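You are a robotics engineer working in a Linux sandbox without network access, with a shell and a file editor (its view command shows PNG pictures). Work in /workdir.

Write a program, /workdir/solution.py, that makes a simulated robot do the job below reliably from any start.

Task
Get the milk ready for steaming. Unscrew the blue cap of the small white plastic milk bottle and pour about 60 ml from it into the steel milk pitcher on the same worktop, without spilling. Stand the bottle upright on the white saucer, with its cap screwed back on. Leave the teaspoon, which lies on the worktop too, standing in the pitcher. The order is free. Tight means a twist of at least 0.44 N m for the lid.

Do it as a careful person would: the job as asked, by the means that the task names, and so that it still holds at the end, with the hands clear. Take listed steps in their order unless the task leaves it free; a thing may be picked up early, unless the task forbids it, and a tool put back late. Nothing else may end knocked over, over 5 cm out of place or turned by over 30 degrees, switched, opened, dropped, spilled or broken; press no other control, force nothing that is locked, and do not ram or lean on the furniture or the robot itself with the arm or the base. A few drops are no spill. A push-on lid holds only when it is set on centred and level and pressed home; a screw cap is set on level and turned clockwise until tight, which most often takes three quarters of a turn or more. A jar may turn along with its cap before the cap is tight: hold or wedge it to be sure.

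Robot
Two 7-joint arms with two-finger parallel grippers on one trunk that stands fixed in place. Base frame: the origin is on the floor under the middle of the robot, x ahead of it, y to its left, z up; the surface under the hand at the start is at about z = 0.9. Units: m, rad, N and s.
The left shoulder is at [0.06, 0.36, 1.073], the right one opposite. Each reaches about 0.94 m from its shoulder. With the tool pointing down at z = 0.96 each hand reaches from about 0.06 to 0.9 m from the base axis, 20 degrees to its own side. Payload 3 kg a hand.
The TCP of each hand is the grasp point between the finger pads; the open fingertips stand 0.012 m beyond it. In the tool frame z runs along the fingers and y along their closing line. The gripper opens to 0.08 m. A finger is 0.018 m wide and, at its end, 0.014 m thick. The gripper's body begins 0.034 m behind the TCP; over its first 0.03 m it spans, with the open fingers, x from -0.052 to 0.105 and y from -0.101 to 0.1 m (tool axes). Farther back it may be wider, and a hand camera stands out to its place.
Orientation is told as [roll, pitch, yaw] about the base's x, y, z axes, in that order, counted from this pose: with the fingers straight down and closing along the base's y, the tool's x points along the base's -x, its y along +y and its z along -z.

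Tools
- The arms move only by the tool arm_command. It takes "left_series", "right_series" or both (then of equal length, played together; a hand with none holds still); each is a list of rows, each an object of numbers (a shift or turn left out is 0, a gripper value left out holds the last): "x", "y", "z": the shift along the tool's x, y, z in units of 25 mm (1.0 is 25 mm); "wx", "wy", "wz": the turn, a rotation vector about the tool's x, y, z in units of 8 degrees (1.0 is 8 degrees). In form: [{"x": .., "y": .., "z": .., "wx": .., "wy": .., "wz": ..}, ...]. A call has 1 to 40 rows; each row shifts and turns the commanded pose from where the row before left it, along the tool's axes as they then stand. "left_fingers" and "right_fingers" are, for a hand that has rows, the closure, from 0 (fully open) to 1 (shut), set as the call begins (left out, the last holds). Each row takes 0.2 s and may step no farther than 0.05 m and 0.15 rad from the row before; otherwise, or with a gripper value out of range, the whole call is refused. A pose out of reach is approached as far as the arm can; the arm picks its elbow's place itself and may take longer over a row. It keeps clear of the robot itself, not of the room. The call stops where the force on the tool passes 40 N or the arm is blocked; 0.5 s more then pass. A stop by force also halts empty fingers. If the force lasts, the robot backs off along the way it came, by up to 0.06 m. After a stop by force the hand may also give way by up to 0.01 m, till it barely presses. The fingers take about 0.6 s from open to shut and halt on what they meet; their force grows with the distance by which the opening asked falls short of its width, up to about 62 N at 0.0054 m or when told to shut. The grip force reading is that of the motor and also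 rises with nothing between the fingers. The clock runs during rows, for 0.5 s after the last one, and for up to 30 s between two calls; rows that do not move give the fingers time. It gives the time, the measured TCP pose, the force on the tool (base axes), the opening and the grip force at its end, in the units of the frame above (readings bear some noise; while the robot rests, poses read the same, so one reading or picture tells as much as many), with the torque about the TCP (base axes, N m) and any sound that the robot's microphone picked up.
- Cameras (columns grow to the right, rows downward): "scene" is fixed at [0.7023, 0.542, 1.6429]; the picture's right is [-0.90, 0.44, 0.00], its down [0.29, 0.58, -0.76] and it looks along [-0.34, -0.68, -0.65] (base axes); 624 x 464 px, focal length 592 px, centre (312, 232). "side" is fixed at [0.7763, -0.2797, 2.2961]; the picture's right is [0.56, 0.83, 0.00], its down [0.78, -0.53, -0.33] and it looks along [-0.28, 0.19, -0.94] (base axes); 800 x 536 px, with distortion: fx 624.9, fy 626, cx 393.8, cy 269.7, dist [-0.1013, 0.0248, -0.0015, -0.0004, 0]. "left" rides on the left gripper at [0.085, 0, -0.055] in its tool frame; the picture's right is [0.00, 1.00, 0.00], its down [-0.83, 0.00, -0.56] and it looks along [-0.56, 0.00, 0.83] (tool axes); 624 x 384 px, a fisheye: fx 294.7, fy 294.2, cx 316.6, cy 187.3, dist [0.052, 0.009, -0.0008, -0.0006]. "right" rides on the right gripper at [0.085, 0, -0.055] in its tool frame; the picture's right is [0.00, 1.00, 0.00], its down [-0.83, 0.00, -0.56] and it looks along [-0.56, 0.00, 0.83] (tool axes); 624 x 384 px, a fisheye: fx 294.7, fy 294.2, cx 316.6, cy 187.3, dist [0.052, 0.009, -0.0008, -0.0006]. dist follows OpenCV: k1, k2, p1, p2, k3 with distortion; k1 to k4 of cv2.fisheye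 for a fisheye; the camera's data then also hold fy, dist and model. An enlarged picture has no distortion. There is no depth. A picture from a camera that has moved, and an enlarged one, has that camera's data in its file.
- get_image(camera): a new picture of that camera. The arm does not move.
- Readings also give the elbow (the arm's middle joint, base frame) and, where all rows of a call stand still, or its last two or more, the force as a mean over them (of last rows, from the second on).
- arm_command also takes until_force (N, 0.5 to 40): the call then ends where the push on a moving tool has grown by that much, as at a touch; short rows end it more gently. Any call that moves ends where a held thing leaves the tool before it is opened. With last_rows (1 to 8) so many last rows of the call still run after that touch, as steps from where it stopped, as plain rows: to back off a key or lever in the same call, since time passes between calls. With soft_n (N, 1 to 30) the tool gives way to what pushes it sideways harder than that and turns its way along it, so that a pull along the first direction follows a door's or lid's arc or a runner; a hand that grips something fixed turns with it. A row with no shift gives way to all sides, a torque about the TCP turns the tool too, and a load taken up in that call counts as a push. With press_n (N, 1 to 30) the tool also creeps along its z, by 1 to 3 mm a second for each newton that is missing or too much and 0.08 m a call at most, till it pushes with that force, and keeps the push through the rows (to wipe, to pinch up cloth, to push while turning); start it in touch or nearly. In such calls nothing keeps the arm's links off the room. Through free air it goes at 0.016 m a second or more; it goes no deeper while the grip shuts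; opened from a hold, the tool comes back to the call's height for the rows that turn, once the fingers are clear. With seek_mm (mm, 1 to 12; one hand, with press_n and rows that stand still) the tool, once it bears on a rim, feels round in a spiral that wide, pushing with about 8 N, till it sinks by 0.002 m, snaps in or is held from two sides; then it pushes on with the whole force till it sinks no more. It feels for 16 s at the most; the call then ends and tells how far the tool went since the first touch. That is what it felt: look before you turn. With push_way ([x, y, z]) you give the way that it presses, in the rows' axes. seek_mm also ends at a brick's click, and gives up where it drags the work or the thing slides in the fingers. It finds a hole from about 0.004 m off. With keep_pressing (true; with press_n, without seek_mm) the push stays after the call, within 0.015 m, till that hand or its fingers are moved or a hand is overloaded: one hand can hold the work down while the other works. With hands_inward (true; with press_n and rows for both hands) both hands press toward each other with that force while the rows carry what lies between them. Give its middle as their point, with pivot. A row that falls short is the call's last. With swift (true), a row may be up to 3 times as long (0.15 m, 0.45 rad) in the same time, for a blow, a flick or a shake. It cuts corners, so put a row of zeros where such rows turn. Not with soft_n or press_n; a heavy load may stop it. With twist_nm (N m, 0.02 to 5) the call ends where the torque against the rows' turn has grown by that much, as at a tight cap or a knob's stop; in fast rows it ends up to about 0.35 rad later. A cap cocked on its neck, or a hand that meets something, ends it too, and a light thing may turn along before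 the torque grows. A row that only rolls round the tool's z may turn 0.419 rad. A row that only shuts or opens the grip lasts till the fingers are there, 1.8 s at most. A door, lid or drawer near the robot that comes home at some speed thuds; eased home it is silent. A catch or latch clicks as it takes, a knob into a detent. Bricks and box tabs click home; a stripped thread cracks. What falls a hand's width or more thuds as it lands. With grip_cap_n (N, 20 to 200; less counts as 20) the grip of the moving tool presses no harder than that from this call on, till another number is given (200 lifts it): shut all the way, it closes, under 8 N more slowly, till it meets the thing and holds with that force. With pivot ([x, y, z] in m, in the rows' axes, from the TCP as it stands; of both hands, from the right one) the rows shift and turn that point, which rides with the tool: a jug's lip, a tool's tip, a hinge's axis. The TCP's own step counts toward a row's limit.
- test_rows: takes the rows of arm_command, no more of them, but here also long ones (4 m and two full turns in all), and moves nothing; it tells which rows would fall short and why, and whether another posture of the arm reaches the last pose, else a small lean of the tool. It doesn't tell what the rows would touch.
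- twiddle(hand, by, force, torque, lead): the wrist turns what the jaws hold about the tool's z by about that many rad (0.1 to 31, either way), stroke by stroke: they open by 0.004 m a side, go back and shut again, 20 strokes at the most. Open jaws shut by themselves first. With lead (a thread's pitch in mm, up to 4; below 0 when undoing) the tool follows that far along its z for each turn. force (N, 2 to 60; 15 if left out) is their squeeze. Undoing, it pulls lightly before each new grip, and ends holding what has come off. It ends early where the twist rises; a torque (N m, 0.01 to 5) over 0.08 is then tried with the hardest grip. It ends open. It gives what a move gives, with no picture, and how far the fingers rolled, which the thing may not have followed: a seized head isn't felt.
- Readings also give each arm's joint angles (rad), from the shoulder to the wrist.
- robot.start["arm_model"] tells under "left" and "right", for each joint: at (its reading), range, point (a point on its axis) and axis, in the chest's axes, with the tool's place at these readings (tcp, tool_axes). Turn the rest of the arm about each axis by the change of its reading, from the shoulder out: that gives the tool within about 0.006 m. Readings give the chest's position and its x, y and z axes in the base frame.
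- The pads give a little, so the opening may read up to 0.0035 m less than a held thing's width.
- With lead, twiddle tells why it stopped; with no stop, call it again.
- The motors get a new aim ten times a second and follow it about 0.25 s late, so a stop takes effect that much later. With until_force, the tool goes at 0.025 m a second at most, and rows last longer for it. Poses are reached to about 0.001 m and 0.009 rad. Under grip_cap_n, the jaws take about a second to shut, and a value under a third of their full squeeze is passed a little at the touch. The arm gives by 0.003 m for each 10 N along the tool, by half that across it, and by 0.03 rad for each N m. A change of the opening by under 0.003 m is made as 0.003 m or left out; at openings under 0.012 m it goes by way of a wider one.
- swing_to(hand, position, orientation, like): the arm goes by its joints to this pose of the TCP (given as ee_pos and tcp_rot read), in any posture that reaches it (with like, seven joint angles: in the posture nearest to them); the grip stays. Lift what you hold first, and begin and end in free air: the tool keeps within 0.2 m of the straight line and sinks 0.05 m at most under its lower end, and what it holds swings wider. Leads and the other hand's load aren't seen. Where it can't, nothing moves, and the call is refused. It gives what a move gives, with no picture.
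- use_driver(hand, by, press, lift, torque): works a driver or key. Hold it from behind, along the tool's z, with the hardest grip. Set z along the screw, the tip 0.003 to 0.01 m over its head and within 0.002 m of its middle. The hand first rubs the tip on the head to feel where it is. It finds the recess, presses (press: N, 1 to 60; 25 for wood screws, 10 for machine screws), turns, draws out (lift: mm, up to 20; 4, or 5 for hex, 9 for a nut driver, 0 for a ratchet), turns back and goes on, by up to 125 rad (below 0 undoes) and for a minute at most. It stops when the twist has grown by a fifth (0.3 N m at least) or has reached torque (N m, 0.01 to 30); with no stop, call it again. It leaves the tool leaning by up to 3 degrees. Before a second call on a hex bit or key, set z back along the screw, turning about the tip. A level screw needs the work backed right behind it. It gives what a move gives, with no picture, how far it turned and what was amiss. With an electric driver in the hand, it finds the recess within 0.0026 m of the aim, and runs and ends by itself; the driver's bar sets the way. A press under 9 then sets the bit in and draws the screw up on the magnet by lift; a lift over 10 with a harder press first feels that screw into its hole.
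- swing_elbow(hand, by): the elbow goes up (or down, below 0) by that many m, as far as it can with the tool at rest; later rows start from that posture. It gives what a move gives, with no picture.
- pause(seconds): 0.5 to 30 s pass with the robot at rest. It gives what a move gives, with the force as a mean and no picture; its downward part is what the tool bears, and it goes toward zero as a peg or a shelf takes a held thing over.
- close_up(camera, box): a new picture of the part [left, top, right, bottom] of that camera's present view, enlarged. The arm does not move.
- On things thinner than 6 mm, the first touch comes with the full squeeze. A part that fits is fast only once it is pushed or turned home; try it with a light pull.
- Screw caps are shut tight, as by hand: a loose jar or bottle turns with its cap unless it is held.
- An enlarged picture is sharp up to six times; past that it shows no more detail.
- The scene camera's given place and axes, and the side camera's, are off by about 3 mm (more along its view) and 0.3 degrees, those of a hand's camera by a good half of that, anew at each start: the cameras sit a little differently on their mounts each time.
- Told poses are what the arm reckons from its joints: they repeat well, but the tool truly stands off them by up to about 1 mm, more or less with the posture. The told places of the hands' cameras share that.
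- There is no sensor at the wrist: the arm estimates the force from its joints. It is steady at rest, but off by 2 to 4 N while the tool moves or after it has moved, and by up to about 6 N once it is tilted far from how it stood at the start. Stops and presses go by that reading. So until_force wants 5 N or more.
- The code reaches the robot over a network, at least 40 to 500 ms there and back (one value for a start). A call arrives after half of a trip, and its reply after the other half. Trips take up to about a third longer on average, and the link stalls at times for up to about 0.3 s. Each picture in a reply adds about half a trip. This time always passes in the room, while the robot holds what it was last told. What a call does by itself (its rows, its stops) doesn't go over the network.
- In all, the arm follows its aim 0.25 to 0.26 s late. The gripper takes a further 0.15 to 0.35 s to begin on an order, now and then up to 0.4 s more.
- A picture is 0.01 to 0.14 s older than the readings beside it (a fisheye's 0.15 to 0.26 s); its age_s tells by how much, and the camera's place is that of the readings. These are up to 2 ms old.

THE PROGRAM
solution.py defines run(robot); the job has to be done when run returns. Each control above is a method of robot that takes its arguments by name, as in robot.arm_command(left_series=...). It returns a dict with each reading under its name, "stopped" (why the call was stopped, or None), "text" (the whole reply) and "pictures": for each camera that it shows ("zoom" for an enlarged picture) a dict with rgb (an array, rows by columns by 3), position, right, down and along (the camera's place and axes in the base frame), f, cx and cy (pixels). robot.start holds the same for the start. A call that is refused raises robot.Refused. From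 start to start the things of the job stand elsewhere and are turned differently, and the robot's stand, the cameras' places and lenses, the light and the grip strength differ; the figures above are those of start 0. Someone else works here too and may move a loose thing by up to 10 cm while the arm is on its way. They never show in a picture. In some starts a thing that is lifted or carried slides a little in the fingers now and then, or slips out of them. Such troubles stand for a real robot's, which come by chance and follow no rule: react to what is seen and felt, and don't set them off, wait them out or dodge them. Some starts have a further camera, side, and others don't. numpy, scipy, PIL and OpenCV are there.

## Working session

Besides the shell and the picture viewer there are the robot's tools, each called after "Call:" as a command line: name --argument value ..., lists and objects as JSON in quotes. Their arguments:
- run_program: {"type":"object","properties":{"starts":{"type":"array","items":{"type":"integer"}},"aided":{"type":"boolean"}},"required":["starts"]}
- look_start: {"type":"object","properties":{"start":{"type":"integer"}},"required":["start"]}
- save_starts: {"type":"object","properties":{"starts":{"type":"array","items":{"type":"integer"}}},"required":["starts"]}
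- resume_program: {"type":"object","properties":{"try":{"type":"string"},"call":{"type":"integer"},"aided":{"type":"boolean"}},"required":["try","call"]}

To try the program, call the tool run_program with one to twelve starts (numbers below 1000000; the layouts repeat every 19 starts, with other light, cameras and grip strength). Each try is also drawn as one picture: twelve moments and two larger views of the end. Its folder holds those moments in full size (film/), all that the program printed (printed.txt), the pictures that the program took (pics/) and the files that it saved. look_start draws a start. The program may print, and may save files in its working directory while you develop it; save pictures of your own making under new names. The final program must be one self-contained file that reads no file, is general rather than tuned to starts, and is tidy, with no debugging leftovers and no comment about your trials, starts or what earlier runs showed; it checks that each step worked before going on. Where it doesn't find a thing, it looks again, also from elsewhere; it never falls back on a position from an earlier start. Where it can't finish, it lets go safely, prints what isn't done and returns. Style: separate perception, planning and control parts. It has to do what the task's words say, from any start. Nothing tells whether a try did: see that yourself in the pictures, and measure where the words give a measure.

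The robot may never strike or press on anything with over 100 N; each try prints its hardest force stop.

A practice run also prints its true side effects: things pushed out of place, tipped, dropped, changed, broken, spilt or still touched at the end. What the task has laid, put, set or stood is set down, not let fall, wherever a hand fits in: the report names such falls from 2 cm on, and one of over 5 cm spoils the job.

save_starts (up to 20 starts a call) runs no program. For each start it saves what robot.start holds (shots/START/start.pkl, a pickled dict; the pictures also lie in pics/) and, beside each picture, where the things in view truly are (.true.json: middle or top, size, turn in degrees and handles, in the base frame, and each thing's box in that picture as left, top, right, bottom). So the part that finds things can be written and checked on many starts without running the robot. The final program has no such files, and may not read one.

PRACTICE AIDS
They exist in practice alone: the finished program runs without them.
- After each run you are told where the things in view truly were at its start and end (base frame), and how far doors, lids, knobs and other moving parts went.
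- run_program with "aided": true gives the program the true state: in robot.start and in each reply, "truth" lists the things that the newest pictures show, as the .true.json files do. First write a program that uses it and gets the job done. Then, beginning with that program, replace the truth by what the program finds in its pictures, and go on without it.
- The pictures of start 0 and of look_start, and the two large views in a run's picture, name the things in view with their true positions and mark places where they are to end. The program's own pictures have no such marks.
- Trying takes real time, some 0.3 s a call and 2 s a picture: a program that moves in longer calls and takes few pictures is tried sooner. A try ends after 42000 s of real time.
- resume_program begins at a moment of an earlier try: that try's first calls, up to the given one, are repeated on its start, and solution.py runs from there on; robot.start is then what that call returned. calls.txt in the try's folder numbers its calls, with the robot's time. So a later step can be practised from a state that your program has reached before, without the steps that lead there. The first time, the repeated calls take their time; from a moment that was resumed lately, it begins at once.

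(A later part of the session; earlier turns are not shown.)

Call:
run_program --starts '[1,2,4,6,7,8,11,16,17,18]' --aided true

```text
start 1: the program ran to its end; ended at 41 s after 46 calls; force stops 0; side effects: none; picture: runs/006_start1/film.png
truly, at the start (base frame, m): milk bottle middle [0.479, -0.151, 0.976], turned -143.0 degrees; milk pitcher middle [0.376, 0.01, 0.948], turned 15.0 degrees; saucer middle [0.683, -0.219, 0.909], turned 91.0 degrees; teaspoon middle [0.548, 0.069, 0.907], turned 97.0 degrees; lid middle [0.479, -0.151, 1.048], turned -144.0 degrees; chocolate syrup lid middle [0.338, -0.484, 1.104], turned to 163.0 degrees (shut 0.0, open 165.0); syrup cap middle [0.403, -0.619, 1.202], turned 130.0 degrees; steam wand middle [0.521, 0.375, 1.104], turned to 42.0 degrees (shut 0.0, open 65.0); stemmed glass middle [0.405, -0.415, 0.981], turned 90.0 degrees; power button middle [0.545, 0.455, 1.164], slid to -0.0 (shut 0.0, open 0.002); espresso button middle [0.571, 0.467, 1.164], slid to -0.0 (shut 0.0, open 0.002); chocolate syrup bottle middle [0.357, -0.523, 1.003], turned 116.0 degrees; shot glass middle [0.561, -0.459, 0.934], turned 20.0 degrees; long coffee button middle [0.596, 0.479, 1.164], slid to -0.0 (shut 0.0, open 0.002); steam dial middle [0.587, 0.465, 1.123], turned to 0.0 degrees (shut 0.0, open -60.0)
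truly, at the end (base frame, m): milk bottle middle [0.479, -0.151, 0.976], turned -143.0 degrees; milk pitcher middle [0.376, 0.01, 0.948], turned 15.0 degrees; saucer middle [0.683, -0.219, 0.909], turned 91.0 degrees; teaspoon middle [0.548, 0.069, 0.907], turned 97.0 degrees; chocolate syrup lid middle [0.338, -0.484, 1.104], turned to 163.0 degrees (shut 0.0, open 165.0); syrup cap middle [0.403, -0.619, 1.202], turned 130.0 degrees; steam wand middle [0.521, 0.375, 1.104], turned to 42.0 degrees (shut 0.0, open 65.0); lid middle [0.479, -0.151, 1.048], turned -144.0 degrees; stemmed glass middle [0.405, -0.415, 0.981], turned 90.0 degrees; power button middle [0.545, 0.455, 1.164], slid to -0.0 (shut 0.0, open 0.002); chocolate syrup bottle middle [0.357, -0.523, 1.003], turned 116.0 degrees; espresso button middle [0.571, 0.467, 1.164], slid to -0.0 (shut 0.0, open 0.002); steam dial middle [0.587, 0.465, 1.123], turned to 0.0 degrees (shut 0.0, open -60.0); long coffee button middle [0.596, 0.479, 1.164], slid to -0.0 (shut 0.0, open 0.002); syrup bottle middle [0.403, -0.619, 1.054], turned 130.0 degrees; rinse button middle [0.622, 0.49, 1.164], slid to -0.0 (shut 0.0, open 0.002)
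truly, parts that move: chocolate syrup lid turns from 0 (shut) to 165 (open) degrees: 163 at the start, 163 to 163 on the way, 163 at the end; steam wand turns from 0 (shut) to 65 (open) degrees: 42 at the start, 42 to 42 on the way, 42 at the end; power button slides from 0 (shut) to 2 (open) mm: -0 at the start, -0 to -0 on the way, -0 at the end; espresso button slides from 0 (shut) to 2 (open) mm: -0 at the start, -0 to -0 on the way, -0 at the end; long coffee button slides from 0 (shut) to 2 (open) mm: -0 at the start, -0 to -0 on the way, -0 at the end; steam dial turns from 0 (shut) to -60 (open) degrees: 0 at the start, 0 to 0 on the way, 0 at the end; rinse button slides from 0 (shut) to 2 (open) mm: -0 at the start, -0 to -0 on the way, -0 at the end; top island drawer slides from 0 (shut) to 420 (open) mm: 0 at the start, 0 to 0 on the way, 0 at the end

start 2: the program ran to its end; ended at 45 s after 46 calls; force stops 0; side effects: none; picture: runs/006_start2/film.png
truly, at the start (base frame, m): milk bottle middle [0.404, -0.239, 0.976], turned 164.0 degrees; milk pitcher middle [0.447, 0.121, 0.948], turned -36.0 degrees; saucer middle [0.719, -0.112, 0.909], turned 5.0 degrees; teaspoon middle [0.568, 0.13, 0.907], turned -85.0 degrees; lid middle [0.404, -0.239, 1.048], turned 164.0 degrees; steam wand middle [0.521, 0.375, 1.104], turned to 42.0 degrees (shut 0.0, open 65.0); chocolate syrup lid middle [0.338, -0.484, 1.104], turned to 163.0 degrees (shut 0.0, open 165.0); power button middle [0.545, 0.455, 1.164], slid to -0.0 (shut 0.0, open 0.002); espresso button middle [0.571, 0.467, 1.164], slid to -0.0 (shut 0.0, open 0.002); stemmed glass middle [0.405, -0.415, 0.981], turned 90.0 degrees; steam dial middle [0.587, 0.465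, 1.123], turned to 0.0 degrees (shut 0.0, open -60.0); long coffee button middle [0.596, 0.479, 1.164], slid to -0.0 (shut 0.0, open 0.002); syrup cap middle [0.403, -0.619, 1.202], turned 130.0 degrees; rinse button middle [0.622, 0.49, 1.164], slid to -0.0 (shut 0.0, open 0.002)
truly, at the end (base frame, m): milk bottle middle [0.404, -0.239, 0.976], turned 164.0 degrees; milk pitcher middle [0.447, 0.121, 0.948], turned -36.0 degrees; saucer middle [0.719, -0.112, 0.909], turned 5.0 degrees; teaspoon middle [0.568, 0.13, 0.907], turned -85.0 degrees; steam wand middle [0.521, 0.375, 1.104], turned to 42.0 degrees (shut 0.0, open 65.0); chocolate syrup lid middle [0.338, -0.484, 1.104], turned to 163.0 degrees (shut 0.0, open 165.0); syrup cap middle [0.403, -0.619, 1.202], turned 130.0 degrees; power button middle [0.545, 0.455, 1.164], slid to -0.0 (shut 0.0, open 0.002); lid middle [0.404, -0.239, 1.048], turned 164.0 degrees; stemmed glass middle [0.405, -0.415, 0.981], turned 90.0 degrees; chocolate syrup bottle middle [0.357, -0.523, 1.003], turned 116.0 degrees; drip grid middle [0.606, 0.423, 0.932], turned 25.0 degrees; syrup bottle middle [0.403, -0.619, 1.054], turned 130.0 degrees; drip tray middle [0.593, 0.451, 0.916], turned 25.0 degrees; shot glass middle [0.561, -0.459, 0.934], turned 20.0 degrees; shot glass middle [0.513, -0.53, 0.934], turned 130.0 degrees
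truly, parts that move: steam wand turns from 0 (shut) to 65 (open) degrees: 42 at the start, 42 to 42 on the way, 42 at the end; chocolate syrup lid turns from 0 (shut) to 165 (open) degrees: 163 at the start, 163 to 163 on the way, 163 at the end; power button slides from 0 (shut) to 2 (open) mm: -0 at the start, -0 to -0 on the way, -0 at the end; espresso button slides from 0 (shut) to 2 (open) mm: -0 at the start, -0 to -0 on the way, -0 at the end; steam dial turns from 0 (shut) to -60 (open) degrees: 0 at the start, 0 to 0 on the way, 0 at the end; long coffee button slides from 0 (shut) to 2 (open) mm: -0 at the start, -0 to -0 on the way, -0 at the end; rinse button slides from 0 (shut) to 2 (open) mm: -0 at the start, -0 to -0 on the way, -0 at the end; top island drawer slides from 0 (shut) to 420 (open) mm: 0 at the start, 0 to 0 on the way, 0 at the end

start 4: the program ran to its end; ended at 59 s after 46 calls; force stops 0; side effects: none; picture: runs/006_start4/film.png
truly, at the start (base frame, m): milk bottle middle [0.414, -0.241, 0.976], turned -13.0 degrees; milk pitcher middle [0.488, 0.059, 0.948], turned 8.0 degrees; saucer middle [0.659, -0.13, 0.909], turned 67.0 degrees; teaspoon middle [0.425, -0.085, 0.907], turned 121.0 degrees; steam wand middle [0.471, 0.325, 1.104], turned to 42.0 degrees (shut 0.0, open 65.0); lid middle [0.414, -0.241, 1.048], turned -13.0 degrees; chocolate syrup lid middle [0.288, -0.534, 1.104], turned to 163.0 degrees (shut 0.0, open 165.0); power button middle [0.495, 0.405, 1.164], slid to -0.0 (shut 0.0, open 0.002); espresso button middle [0.521, 0.417, 1.164], slid to -0.0 (shut 0.0, open 0.002); steam dial middle [0.537, 0.415, 1.123], turned to 0.0 degrees (shut 0.0, open -60.0); long coffee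 button middle [0.546, 0.429, 1.164], slid to -0.0 (shut 0.0, open 0.002); stemmed glass middle [0.355, -0.465, 0.981], turned 90.0 degrees; rinse button middle [0.571, 0.441, 1.164], slid to -0.0 (shut 0.0, open 0.002); syrup cap middle [0.353, -0.669, 1.202], turned 130.0 degrees; chocolate syrup bottle middle [0.307, -0.573, 1.003], turned 116.0 degrees; drip grid middle [0.556, 0.373, 0.932], turned 25.0 degrees
truly, at the end (base frame, m): milk bottle middle [0.414, -0.241, 0.976], turned -13.0 degrees; milk pitcher middle [0.488, 0.059, 0.948], turned 8.0 degrees; saucer middle [0.659, -0.13, 0.909], turned 67.0 degrees; teaspoon middle [0.425, -0.085, 0.907], turned 121.0 degrees; lid middle [0.414, -0.241, 1.048], turned -13.0 degrees; chocolate syrup lid middle [0.288, -0.534, 1.104], turned to 163.0 degrees (shut 0.0, open 165.0); syrup cap middle [0.353, -0.669, 1.202], turned 130.0 degrees; stemmed glass middle [0.355, -0.465, 0.981], turned 90.0 degrees; steam wand middle [0.471, 0.325, 1.104], turned to 42.0 degrees (shut 0.0, open 65.0); chocolate syrup bottle middle [0.307, -0.573, 1.003], turned 116.0 degrees; shot glass middle [0.511, -0.509, 0.934], turned 20.0 degrees; syrup bottle middle [0.353, -0.669, 1.054], turned 130.0 degrees; shot glass middle [0.463, -0.58, 0.934], turned 130.0 degrees; power button middle [0.495, 0.405, 1.164], slid to -0.0 (shut 0.0, open 0.002)
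truly, parts that move: steam wand turns from 0 (shut) to 65 (open) degrees: 42 at the start, 42 to 42 on the way, 42 at the end; chocolate syrup lid turns from 0 (shut) to 165 (open) degrees: 163 at the start, 163 to 163 on the way, 163 at the end; power button slides from 0 (shut) to 2 (open) mm: -0 at the start, -0 to -0 on the way, -0 at the end; espresso button slides from 0 (shut) to 2 (open) mm: -0 at the start, -0 to -0 on the way, -0 at the end; steam dial turns from 0 (shut) to -60 (open) degrees: 0 at the start, 0 to 0 on the way, 0 at the end; long coffee button slides from 0 (shut) to 2 (open) mm: -0 at the start, -0 to -0 on the way, -0 at the end; rinse button slides from 0 (shut) to 2 (open) mm: -0 at the start, -0 to -0 on the way, -0 at the end

start 6: the program ran to its end; ended at 41 s after 46 calls; force stops 0; side effects: none; picture: runs/006_start6/film.png
truly, at the start (base frame, m): milk bottle middle [0.394, -0.188, 0.976], turned -82.0 degrees; milk pitcher middle [0.634, 0.166, 0.948], turned 93.0 degrees; saucer middle [0.622, -0.284, 0.909], turned -42.0 degrees; teaspoon middle [0.472, 0.037, 0.907], turned -4.0 degrees; steam wand middle [0.471, 0.375, 1.104], turned to 42.0 degrees (shut 0.0, open 65.0); lid middle [0.394, -0.188, 1.048], turned -82.0 degrees; power button middle [0.495, 0.455, 1.164], slid to -0.0 (shut 0.0, open 0.002); espresso button middle [0.521, 0.467, 1.164], slid to -0.0 (shut 0.0, open 0.002); chocolate syrup lid middle [0.288, -0.484, 1.104], turned to 163.0 degrees (shut 0.0, open 165.0); stemmed glass middle [0.355, -0.415, 0.981], turned 90.0 degrees; shot glass middle [0.511, -0.459, 0.934], turned 20.0 degrees; steam dial middle [0.537, 0.465, 1.123], turned to 0.0 degrees (shut 0.0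, open -60.0); long coffee button middle [0.546, 0.479, 1.164], slid to -0.0 (shut 0.0, open 0.002); syrup cap middle [0.353, -0.619, 1.202], turned 130.0 degrees; rinse button middle [0.571, 0.491, 1.164], slid to -0.0 (shut 0.0, open 0.002); shot glass middle [0.463, -0.53, 0.934], turned 130.0 degrees
truly, at the end (base frame, m): milk bottle middle [0.394, -0.188, 0.976], turned -82.0 degrees; milk pitcher middle [0.634, 0.166, 0.948], turned 93.0 degrees; saucer middle [0.622, -0.284, 0.909], turned -42.0 degrees; teaspoon middle [0.472, 0.037, 0.907], turned -4.0 degrees; chocolate syrup lid middle [0.288, -0.484, 1.104], turned to 163.0 degrees (shut 0.0, open 165.0); syrup cap middle [0.353, -0.619, 1.202], turned 130.0 degrees; steam wand middle [0.471, 0.375, 1.104], turned to 42.0 degrees (shut 0.0, open 65.0); lid middle [0.394, -0.188, 1.048], turned -82.0 degrees; stemmed glass middle [0.355, -0.415, 0.981], turned 90.0 degrees; chocolate syrup bottle middle [0.307, -0.523, 1.003], turned 116.0 degrees; power button middle [0.495, 0.455, 1.164], slid to -0.0 (shut 0.0, open 0.002); syrup bottle middle [0.353, -0.619, 1.054], turned 130.0 degrees; espresso button middle [0.521, 0.467, 1.164], slid to -0.0 (shut 0.0, open 0.002); steam dial middle [0.537, 0.465, 1.123], turned to 0.0 degrees (shut 0.0, open -60.0); shot glass middle [0.511, -0.459, 0.934], turned 20.0 degrees; long coffee button middle [0.546, 0.479, 1.164], slid to -0.0 (shut 0.0, open 0.002)
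truly, parts that move: steam wand turns from 0 (shut) to 65 (open) degrees: 42 at the start, 42 to 42 on the way, 42 at the end; power button slides from 0 (shut) to 2 (open) mm: -0 at the start, -0 to -0 on the way, -0 at the end; espresso button slides from 0 (shut) to 2 (open) mm: -0 at the start, -0 to -0 on the way, -0 at the end; chocolate syrup lid turns from 0 (shut) to 165 (open) degrees: 163 at the start, 163 to 163 on the way, 163 at the end; steam dial turns from 0 (shut) to -60 (open) degrees: 0 at the start, 0 to 0 on the way, 0 at the end; long coffee button slides from 0 (shut) to 2 (open) mm: -0 at the start, -0 to -0 on the way, -0 at the end; rinse button slides from 0 (shut) to 2 (open) mm: -0 at the start, -0 to -0 on the way, -0 at the end

start 7: the program ran to its end; ended at 39 s after 46 calls; force stops 0; side effects: none; picture: runs/006_start7/film.png
truly, at the start (base frame, m): milk bottle middle [0.46, -0.177, 0.976], turned -138.0 degrees; milk pitcher middle [0.581, 0.135, 0.948], turned 29.0 degrees; saucer middle [0.77, -0.132, 0.909], turned -69.0 degrees; teaspoon middle [0.892, 0.211, 0.907], turned 70.0 degrees; lid middle [0.46, -0.177, 1.048], turned -138.0 degrees; chocolate syrup lid middle [0.388, -0.434, 1.104], turned to 163.0 degrees (shut 0.0, open 165.0); steam wand middle [0.571, 0.425, 1.104], turned to 42.0 degrees (shut 0.0, open 65.0); syrup cap middle [0.453, -0.569, 1.202], turned 130.0 degrees; power button middle [0.595, 0.505, 1.164], slid to -0.0 (shut 0.0, open 0.002); stemmed glass middle [0.455, -0.365, 0.981], turned 90.0 degrees; espresso button middle [0.621, 0.517, 1.164], slid to -0.0 (shut 0.0, open 0.002); steam dial middle [0.637, 0.515, 1.123], turned to 0.0 degrees (shut 0.0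, open -60.0); long coffee button middle [0.646, 0.529, 1.164], slid to -0.0 (shut 0.0, open 0.002); chocolate syrup bottle middle [0.407, -0.473, 1.003], turned 116.0 degrees; rinse button middle [0.672, 0.54, 1.164], slid to -0.0 (shut 0.0, open 0.002); shot glass middle [0.611, -0.409, 0.934], turned 20.0 degrees
truly, at the end (base frame, m): milk bottle middle [0.46, -0.177, 0.976], turned -138.0 degrees; milk pitcher middle [0.581, 0.135, 0.948], turned 29.0 degrees; saucer middle [0.77, -0.132, 0.909], turned -69.0 degrees; teaspoon middle [0.892, 0.211, 0.907], turned 70.0 degrees; chocolate syrup lid middle [0.388, -0.434, 1.104], turned to 163.0 degrees (shut 0.0, open 165.0); syrup cap middle [0.453, -0.569, 1.202], turned 130.0 degrees; steam wand middle [0.571, 0.425, 1.104], turned to 42.0 degrees (shut 0.0, open 65.0); stemmed glass middle [0.455, -0.365, 0.981], turned 90.0 degrees; lid middle [0.46, -0.177, 1.048], turned -138.0 degrees; chocolate syrup bottle middle [0.407, -0.473, 1.003], turned 116.0 degrees; steam dial middle [0.637, 0.515, 1.123], turned to 0.0 degrees (shut 0.0, open -60.0); power button middle [0.595, 0.505, 1.164], slid to -0.0 (shut 0.0, open 0.002); espresso button middle [0.621, 0.517, 1.164], slid to -0.0 (shut 0.0, open 0.002); syrup bottle middle [0.453, -0.569, 1.054], turned 130.0 degrees; long coffee button middle [0.646, 0.529, 1.164], slid to -0.0 (shut 0.0, open 0.002); rinse button middle [0.672, 0.54, 1.164], slid to -0.0 (shut 0.0, open 0.002)
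truly, parts that move: chocolate syrup lid turns from 0 (shut) to 165 (open) degrees: 163 at the start, 163 to 163 on the way, 163 at the end; steam wand turns from 0 (shut) to 65 (open) degrees: 42 at the start, 42 to 42 on the way, 42 at the end; power button slides from 0 (shut) to 2 (open) mm: -0 at the start, -0 to -0 on the way, -0 at the end; espresso button slides from 0 (shut) to 2 (open) mm: -0 at the start, -0 to -0 on the way, -0 at the end; steam dial turns from 0 (shut) to -60 (open) degrees: 0 at the start, 0 to 0 on the way, 0 at the end; long coffee button slides from 0 (shut) to 2 (open) mm: -0 at the start, -0 to -0 on the way, -0 at the end; rinse button slides from 0 (shut) to 2 (open) mm: -0 at the start, -0 to -0 on the way, -0 at the end

start 8: the program ran to its end; ended at 40 s after 46 calls; force stops 0; side effects: none; picture: runs/006_start8/film.png
truly, at the start (base frame, m): milk bottle middle [0.403, -0.24, 0.976], turned -176.0 degrees; milk pitcher middle [0.543, -0.085, 0.948], turned 113.0 degrees; saucer middle [0.714, -0.177, 0.909], turned 90.0 degrees; teaspoon middle [0.863, 0.18, 0.907], turned -118.0 degrees; chocolate syrup lid middle [0.338, -0.484, 1.104], turned to 163.0 degrees (shut 0.0, open 165.0); syrup cap middle [0.403, -0.619, 1.202], turned 130.0 degrees; lid middle [0.403, -0.24, 1.048], turned -176.0 degrees; stemmed glass middle [0.405, -0.415, 0.981], turned 90.0 degrees; chocolate syrup bottle middle [0.357, -0.523, 1.003], turned 116.0 degrees; syrup bottle middle [0.403, -0.619, 1.054], turned 130.0 degrees; shot glass middle [0.561, -0.459, 0.934], turned 20.0 degrees; steam wand middle [0.521, 0.375, 1.104], turned to 42.0 degrees (shut 0.0, open 65.0); shot glass middle [0.513,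 -0.53, 0.934], turned 130.0 degrees; power button middle [0.545, 0.455, 1.164], slid to -0.0 (shut 0.0, open 0.002); espresso button middle [0.571, 0.467, 1.164], slid to -0.0 (shut 0.0, open 0.002)
truly, at the end (base frame, m): milk bottle middle [0.403, -0.24, 0.976], turned -176.0 degrees; milk pitcher middle [0.543, -0.085, 0.948], turned 113.0 degrees; saucer middle [0.714, -0.177, 0.909], turned 90.0 degrees; teaspoon middle [0.863, 0.18, 0.907], turned -118.0 degrees; chocolate syrup lid middle [0.338, -0.484, 1.104], turned to 163.0 degrees (shut 0.0, open 165.0); syrup cap middle [0.403, -0.619, 1.202], turned 130.0 degrees; lid middle [0.403, -0.24, 1.048], turned -176.0 degrees; steam wand middle [0.521, 0.375, 1.104], turned to 42.0 degrees (shut 0.0, open 65.0); steam dial middle [0.587, 0.465, 1.123], turned to 0.0 degrees (shut 0.0, open -60.0); long coffee button middle [0.596, 0.479, 1.164], slid to -0.0 (shut 0.0, open 0.002); rinse button middle [0.621, 0.491, 1.164], slid to -0.0 (shut 0.0, open 0.002); espresso button middle [0.571, 0.467, 1.164], slid to -0.0 (shut 0.0, open 0.002); stemmed glass middle [0.405, -0.415, 0.981], turned 90.0 degrees; power button middle [0.545, 0.455, 1.164], slid to -0.0 (shut 0.0, open 0.002); chocolate syrup bottle middle [0.357, -0.523, 1.003], turned 116.0 degrees; drip grid middle [0.606, 0.423, 0.932], turned 25.0 degrees
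truly, parts that move: chocolate syrup lid turns from 0 (shut) to 165 (open) degrees: 163 at the start, 163 to 163 on the way, 163 at the end; steam wand turns from 0 (shut) to 65 (open) degrees: 42 at the start, 42 to 42 on the way, 42 at the end; power button slides from 0 (shut) to 2 (open) mm: -0 at the start, -0 to -0 on the way, -0 at the end; espresso button slides from 0 (shut) to 2 (open) mm: -0 at the start, -0 to -0 on the way, -0 at the end; steam dial turns from 0 (shut) to -60 (open) degrees: 0 at the start, 0 to 0 on the way, 0 at the end; long coffee button slides from 0 (shut) to 2 (open) mm: -0 at the start, -0 to -0 on the way, -0 at the end; rinse button slides from 0 (shut) to 2 (open) mm: -0 at the start, -0 to -0 on the way, -0 at the end

start 11: the program ran to its end; ended at 44 s after 46 calls; force stops 0; side effects: none; picture: runs/006_start11/film.png
truly, at the start (base frame, m): milk bottle middle [0.461, -0.197, 0.976], turned -159.0 degrees; milk pitcher middle [0.386, 0.019, 0.948], turned -177.0 degrees; saucer middle [0.713, -0.251, 0.909], turned -156.0 degrees; teaspoon middle [0.588, 0.205, 0.907], turned 11.0 degrees; steam wand middle [0.521, 0.375, 1.104], turned to 42.0 degrees (shut 0.0, open 65.0); syrup cap middle [0.403, -0.619, 1.202], turned 130.0 degrees; chocolate syrup lid middle [0.338, -0.484, 1.104], turned to 163.0 degrees (shut 0.0, open 165.0); lid middle [0.461, -0.197, 1.048], turned -160.0 degrees; power button middle [0.545, 0.455, 1.164], slid to -0.0 (shut 0.0, open 0.002); espresso button middle [0.571, 0.467, 1.164], slid to -0.0 (shut 0.0, open 0.002); steam dial middle [0.587, 0.465, 1.123], turned to 0.0 degrees (shut 0.0, open -60.0); long coffee button middle [0.596, 0.479, 1.164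], slid to -0.0 (shut 0.0, open 0.002); stemmed glass middle [0.405, -0.415, 0.981], turned 90.0 degrees; rinse button middle [0.622, 0.49, 1.164], slid to -0.0 (shut 0.0, open 0.002); shot glass middle [0.561, -0.459, 0.934], turned 20.0 degrees; chocolate syrup bottle middle [0.357, -0.523, 1.003], turned 116.0 degrees
truly, at the end (base frame, m): milk bottle middle [0.461, -0.197, 0.976], turned -159.0 degrees; milk pitcher middle [0.386, 0.019, 0.948], turned -177.0 degrees; saucer middle [0.713, -0.251, 0.909], turned -156.0 degrees; teaspoon middle [0.588, 0.205, 0.907], turned 11.0 degrees; steam wand middle [0.521, 0.375, 1.104], turned to 42.0 degrees (shut 0.0, open 65.0); chocolate syrup lid middle [0.338, -0.484, 1.104], turned to 163.0 degrees (shut 0.0, open 165.0); syrup cap middle [0.403, -0.619, 1.202], turned 130.0 degrees; power button middle [0.545, 0.455, 1.164], slid to -0.0 (shut 0.0, open 0.002); espresso button middle [0.571, 0.467, 1.164], slid to -0.0 (shut 0.0, open 0.002); steam dial middle [0.587, 0.465, 1.123], turned to 0.0 degrees (shut 0.0, open -60.0); long coffee button middle [0.596, 0.479, 1.164], slid to -0.0 (shut 0.0, open 0.002); rinse button middle [0.622, 0.49, 1.164], slid to -0.0 (shut 0.0, open 0.002); lid middle [0.461, -0.197, 1.048], turned -160.0 degrees; stemmed glass middle [0.405, -0.415, 0.981], turned 90.0 degrees; drip grid middle [0.606, 0.423, 0.932], turned 25.0 degrees; chocolate syrup bottle middle [0.357, -0.523, 1.003], turned 116.0 degrees
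truly, parts that move: steam wand turns from 0 (shut) to 65 (open) degrees: 42 at the start, 42 to 42 on the way, 42 at the end; chocolate syrup lid turns from 0 (shut) to 165 (open) degrees: 163 at the start, 163 to 163 on the way, 163 at the end; power button slides from 0 (shut) to 2 (open) mm: -0 at the start, -0 to -0 on the way, -0 at the end; espresso button slides from 0 (shut) to 2 (open) mm: -0 at the start, -0 to -0 on the way, -0 at the end; steam dial turns from 0 (shut) to -60 (open) degrees: 0 at the start, 0 to 0 on the way, 0 at the end; long coffee button slides from 0 (shut) to 2 (open) mm: -0 at the start, -0 to -0 on the way, -0 at the end; rinse button slides from 0 (shut) to 2 (open) mm: -0 at the start, -0 to -0 on the way, -0 at the end

start 16: the program ran to its end; ended at 45 s after 46 calls; force stops 0; side effects: none; picture: runs/006_start16/film.png
truly, at the start (base frame, m): milk bottle middle [0.553, -0.094, 0.976], turned -108.0 degrees; milk pitcher middle [0.438, 0.192, 0.948], turned 124.0 degrees; saucer middle [0.695, -0.093, 0.909], turned -69.0 degrees; teaspoon middle [0.9, 0.065, 0.907], turned 165.0 degrees; steam wand middle [0.571, 0.375, 1.104], turned to 42.0 degrees (shut 0.0, open 65.0); power button middle [0.595, 0.455, 1.164], slid to -0.0 (shut 0.0, open 0.002); espresso button middle [0.621, 0.467, 1.164], slid to -0.0 (shut 0.0, open 0.002); long coffee button middle [0.646, 0.479, 1.164], slid to -0.0 (shut 0.0, open 0.002); steam dial middle [0.637, 0.465, 1.123], turned to 0.0 degrees (shut 0.0, open -60.0); rinse button middle [0.672, 0.49, 1.164], slid to -0.0 (shut 0.0, open 0.002); lid middle [0.553, -0.094, 1.048], turned -109.0 degrees; drip grid middle [0.656, 0.423, 0.932], turned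 25.0 degrees; hopper lid middle [0.56, 0.656, 1.222], turned 25.0 degrees; chocolate syrup lid middle [0.388, -0.484, 1.104], turned to 163.0 degrees (shut 0.0, open 165.0); drip tray middle [0.643, 0.451, 0.916], turned 25.0 degrees; water tank middle [0.514, 0.555, 1.0], turned 25.0 degrees
truly, at the end (base frame, m): milk bottle middle [0.553, -0.094, 0.976], turned -108.0 degrees; milk pitcher middle [0.438, 0.192, 0.948], turned 124.0 degrees; saucer middle [0.695, -0.093, 0.909], turned -69.0 degrees; teaspoon middle [0.9, 0.065, 0.907], turned 165.0 degrees; chocolate syrup lid middle [0.388, -0.484, 1.104], turned to 163.0 degrees (shut 0.0, open 165.0); syrup cap middle [0.453, -0.619, 1.202], turned 130.0 degrees; steam wand middle [0.571, 0.375, 1.104], turned to 42.0 degrees (shut 0.0, open 65.0); steam dial middle [0.637, 0.465, 1.123], turned to 0.0 degrees (shut 0.0, open -60.0); power button middle [0.595, 0.455, 1.164], slid to -0.0 (shut 0.0, open 0.002); espresso button middle [0.621, 0.467, 1.164], slid to -0.0 (shut 0.0, open 0.002); long coffee button middle [0.646, 0.479, 1.164], slid to -0.0 (shut 0.0, open 0.002); lid middle [0.553, -0.094, 1.048], turned -109.0 degrees; stemmed glass middle [0.455, -0.415, 0.981], turned 90.0 degrees; rinse button middle [0.672, 0.49, 1.164], slid to -0.0 (shut 0.0, open 0.002); chocolate syrup bottle middle [0.407, -0.523, 1.003], turned 116.0 degrees; drip grid middle [0.656, 0.423, 0.932], turned 25.0 degrees
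truly, parts that move: steam wand turns from 0 (shut) to 65 (open) degrees: 42 at the start, 42 to 42 on the way, 42 at the end; power button slides from 0 (shut) to 2 (open) mm: -0 at the start, -0 to -0 on the way, -0 at the end; espresso button slides from 0 (shut) to 2 (open) mm: -0 at the start, -0 to -0 on the way, -0 at the end; long coffee button slides from 0 (shut) to 2 (open) mm: -0 at the start, -0 to -0 on the way, -0 at the end; steam dial turns from 0 (shut) to -60 (open) degrees: 0 at the start, 0 to 0 on the way, 0 at the end; rinse button slides from 0 (shut) to 2 (open) mm: -0 at the start, -0 to -0 on the way, -0 at the end; chocolate syrup lid turns from 0 (shut) to 165 (open) degrees: 163 at the start, 163 to 163 on the way, 163 at the end

start 17: the program ran to its end; ended at 56 s after 46 calls; force stops 0; side effects: none; picture: runs/006_start17/film.png
truly, at the start (base frame, m): milk bottle middle [0.518, -0.085, 0.976], turned -7.0 degrees; milk pitcher middle [0.65, 0.201, 0.948], turned -103.0 degrees; saucer middle [0.675, -0.167, 0.909], turned 140.0 degrees; teaspoon middle [0.563, 0.143, 0.907], turned 93.0 degrees; power button middle [0.545, 0.505, 1.164], slid to -0.0 (shut 0.0, open 0.002); steam wand middle [0.521, 0.425, 1.104], turned to 42.0 degrees (shut 0.0, open 65.0); espresso button middle [0.571, 0.517, 1.164], slid to -0.0 (shut 0.0, open 0.002); long coffee button middle [0.596, 0.529, 1.164], slid to -0.0 (shut 0.0, open 0.002); rinse button middle [0.622, 0.54, 1.164], slid to -0.0 (shut 0.0, open 0.002); steam dial middle [0.587, 0.515, 1.123], turned to 0.0 degrees (shut 0.0, open -60.0); lid middle [0.518, -0.085, 1.048], turned -7.0 degrees; chocolate syrup lid middle [0.338, -0.434, 1.104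], turned to 163.0 degrees (shut 0.0, open 165.0); drip grid middle [0.606, 0.473, 0.932], turned 25.0 degrees; stemmed glass middle [0.405, -0.365, 0.981], turned 90.0 degrees; drip tray middle [0.593, 0.501, 0.916], turned 25.0 degrees; grounds drawer middle [0.613, 0.635, 1.0], turned 25.0 degrees
truly, at the end (base frame, m): milk bottle middle [0.518, -0.085, 0.976], turned -7.0 degrees; milk pitcher middle [0.65, 0.201, 0.948], turned -103.0 degrees; saucer middle [0.675, -0.167, 0.909], turned 140.0 degrees; teaspoon middle [0.563, 0.143, 0.907], turned 93.0 degrees; syrup cap middle [0.403, -0.569, 1.202], turned 130.0 degrees; chocolate syrup lid middle [0.338, -0.434, 1.104], turned to 163.0 degrees (shut 0.0, open 165.0); steam wand middle [0.521, 0.425, 1.104], turned to 42.0 degrees (shut 0.0, open 65.0); lid middle [0.518, -0.085, 1.048], turned -7.0 degrees; power button middle [0.545, 0.505, 1.164], slid to -0.0 (shut 0.0, open 0.002); stemmed glass middle [0.405, -0.365, 0.981], turned 90.0 degrees; chocolate syrup bottle middle [0.357, -0.473, 1.003], turned 116.0 degrees; espresso button middle [0.571, 0.517, 1.164], slid to -0.0 (shut 0.0, open 0.002); steam dial middle [0.587, 0.515, 1.123], turned to 0.0 degrees (shut 0.0, open -60.0); syrup bottle middle [0.403, -0.569, 1.054], turned 130.0 degrees; long coffee button middle [0.596, 0.529, 1.164], slid to -0.0 (shut 0.0, open 0.002); rinse button middle [0.622, 0.54, 1.164], slid to -0.0 (shut 0.0, open 0.002)
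truly, parts that move: power button slides from 0 (shut) to 2 (open) mm: -0 at the start, -0 to -0 on the way, -0 at the end; steam wand turns from 0 (shut) to 65 (open) degrees: 42 at the start, 42 to 42 on the way, 42 at the end; espresso button slides from 0 (shut) to 2 (open) mm: -0 at the start, -0 to -0 on the way, -0 at the end; long coffee button slides from 0 (shut) to 2 (open) mm: -0 at the start, -0 to -0 on the way, -0 at the end; rinse button slides from 0 (shut) to 2 (open) mm: -0 at the start, -0 to -0 on the way, -0 at the end; steam dial turns from 0 (shut) to -60 (open) degrees: 0 at the start, 0 to 0 on the way, 0 at the end; chocolate syrup lid turns from 0 (shut) to 165 (open) degrees: 163 at the start, 163 to 163 on the way, 163 at the end; top island drawer slides from 0 (shut) to 420 (open) mm: 0 at the start, 0 to 0 on the way, 0 at the end

start 18: the program ran to its end; ended at 40 s after 46 calls; force stops 0; side effects: none; picture: runs/006_start18/film.png
truly, at the start (base frame, m): milk bottle middle [0.504, -0.16, 0.976], turned 158.0 degrees; milk pitcher middle [0.389, 0.07, 0.948], turned -78.0 degrees; saucer middle [0.677, -0.321, 0.909], turned 20.0 degrees; teaspoon middle [0.53, 0.197, 0.907], turned 35.0 degrees; lid middle [0.504, -0.16, 1.048], turned 158.0 degrees; steam wand middle [0.521, 0.375, 1.104], turned to 42.0 degrees (shut 0.0, open 65.0); chocolate syrup lid middle [0.338, -0.484, 1.104], turned to 163.0 degrees (shut 0.0, open 165.0); stemmed glass middle [0.405, -0.415, 0.981], turned 90.0 degrees; power button middle [0.545, 0.455, 1.164], slid to -0.0 (shut 0.0, open 0.002); espresso button middle [0.571, 0.467, 1.164], slid to -0.0 (shut 0.0, open 0.002); syrup cap middle [0.403, -0.619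, 1.202], turned 130.0 degrees; steam dial middle [0.587, 0.465, 1.123], turned to 0.0 degrees (shut 0.0, open -60.0); long coffee button middle [0.596, 0.479, 1.164], slid to -0.0 (shut 0.0, open 0.002); rinse button middle [0.621, 0.491, 1.164], slid to -0.0 (shut 0.0, open 0.002); chocolate syrup bottle middle [0.357, -0.523, 1.003], turned 116.0 degrees; shot glass middle [0.561, -0.459, 0.934], turned 20.0 degrees
truly, at the end (base frame, m): milk bottle middle [0.504, -0.16, 0.976], turned 158.0 degrees; milk pitcher middle [0.389, 0.07, 0.948], turned -78.0 degrees; saucer middle [0.677, -0.321, 0.909], turned 20.0 degrees; teaspoon middle [0.53, 0.197, 0.907], turned 35.0 degrees; steam wand middle [0.521, 0.375, 1.104], turned to 42.0 degrees (shut 0.0, open 65.0); chocolate syrup lid middle [0.338, -0.484, 1.104], turned to 163.0 degrees (shut 0.0, open 165.0); syrup cap middle [0.403, -0.619, 1.202], turned 130.0 degrees; power button middle [0.545, 0.455, 1.164], slid to -0.0 (shut 0.0, open 0.002); espresso button middle [0.571, 0.467, 1.164], slid to -0.0 (shut 0.0, open 0.002); steam dial middle [0.587, 0.465, 1.123], turned to 0.0 degrees (shut 0.0, open -60.0); stemmed glass middle [0.405, -0.415, 0.981], turned 90.0 degrees; lid middle [0.504, -0.16, 1.048], turned 158.0 degrees; drip grid middle [0.606, 0.423, 0.932], turned 25.0 degrees; chocolate syrup bottle middle [0.357, -0.523, 1.003], turned 116.0 degrees; syrup bottle middle [0.403, -0.619, 1.054], turned 130.0 degrees; drip tray middle [0.593, 0.451, 0.916], turned 25.0 degrees
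truly, parts that move: steam wand turns from 0 (shut) to 65 (open) degrees: 42 at the start, 42 to 42 on the way, 42 at the end; chocolate syrup lid turns from 0 (shut) to 165 (open) degrees: 163 at the start, 163 to 163 on the way, 163 at the end; power button slides from 0 (shut) to 2 (open) mm: -0 at the start, -0 to -0 on the way, -0 at the end; espresso button slides from 0 (shut) to 2 (open) mm: -0 at the start, -0 to -0 on the way, -0 at the end; steam dial turns from 0 (shut) to -60 (open) degrees: 0 at the start, 0 to 0 on the way, 0 at the end; long coffee button slides from 0 (shut) to 2 (open) mm: -0 at the start, -0 to -0 on the way, -0 at the end; rinse button slides from 0 (shut) to 2 (open) mm: -0 at the start, -0 to -0 on the way, -0 at the end
```

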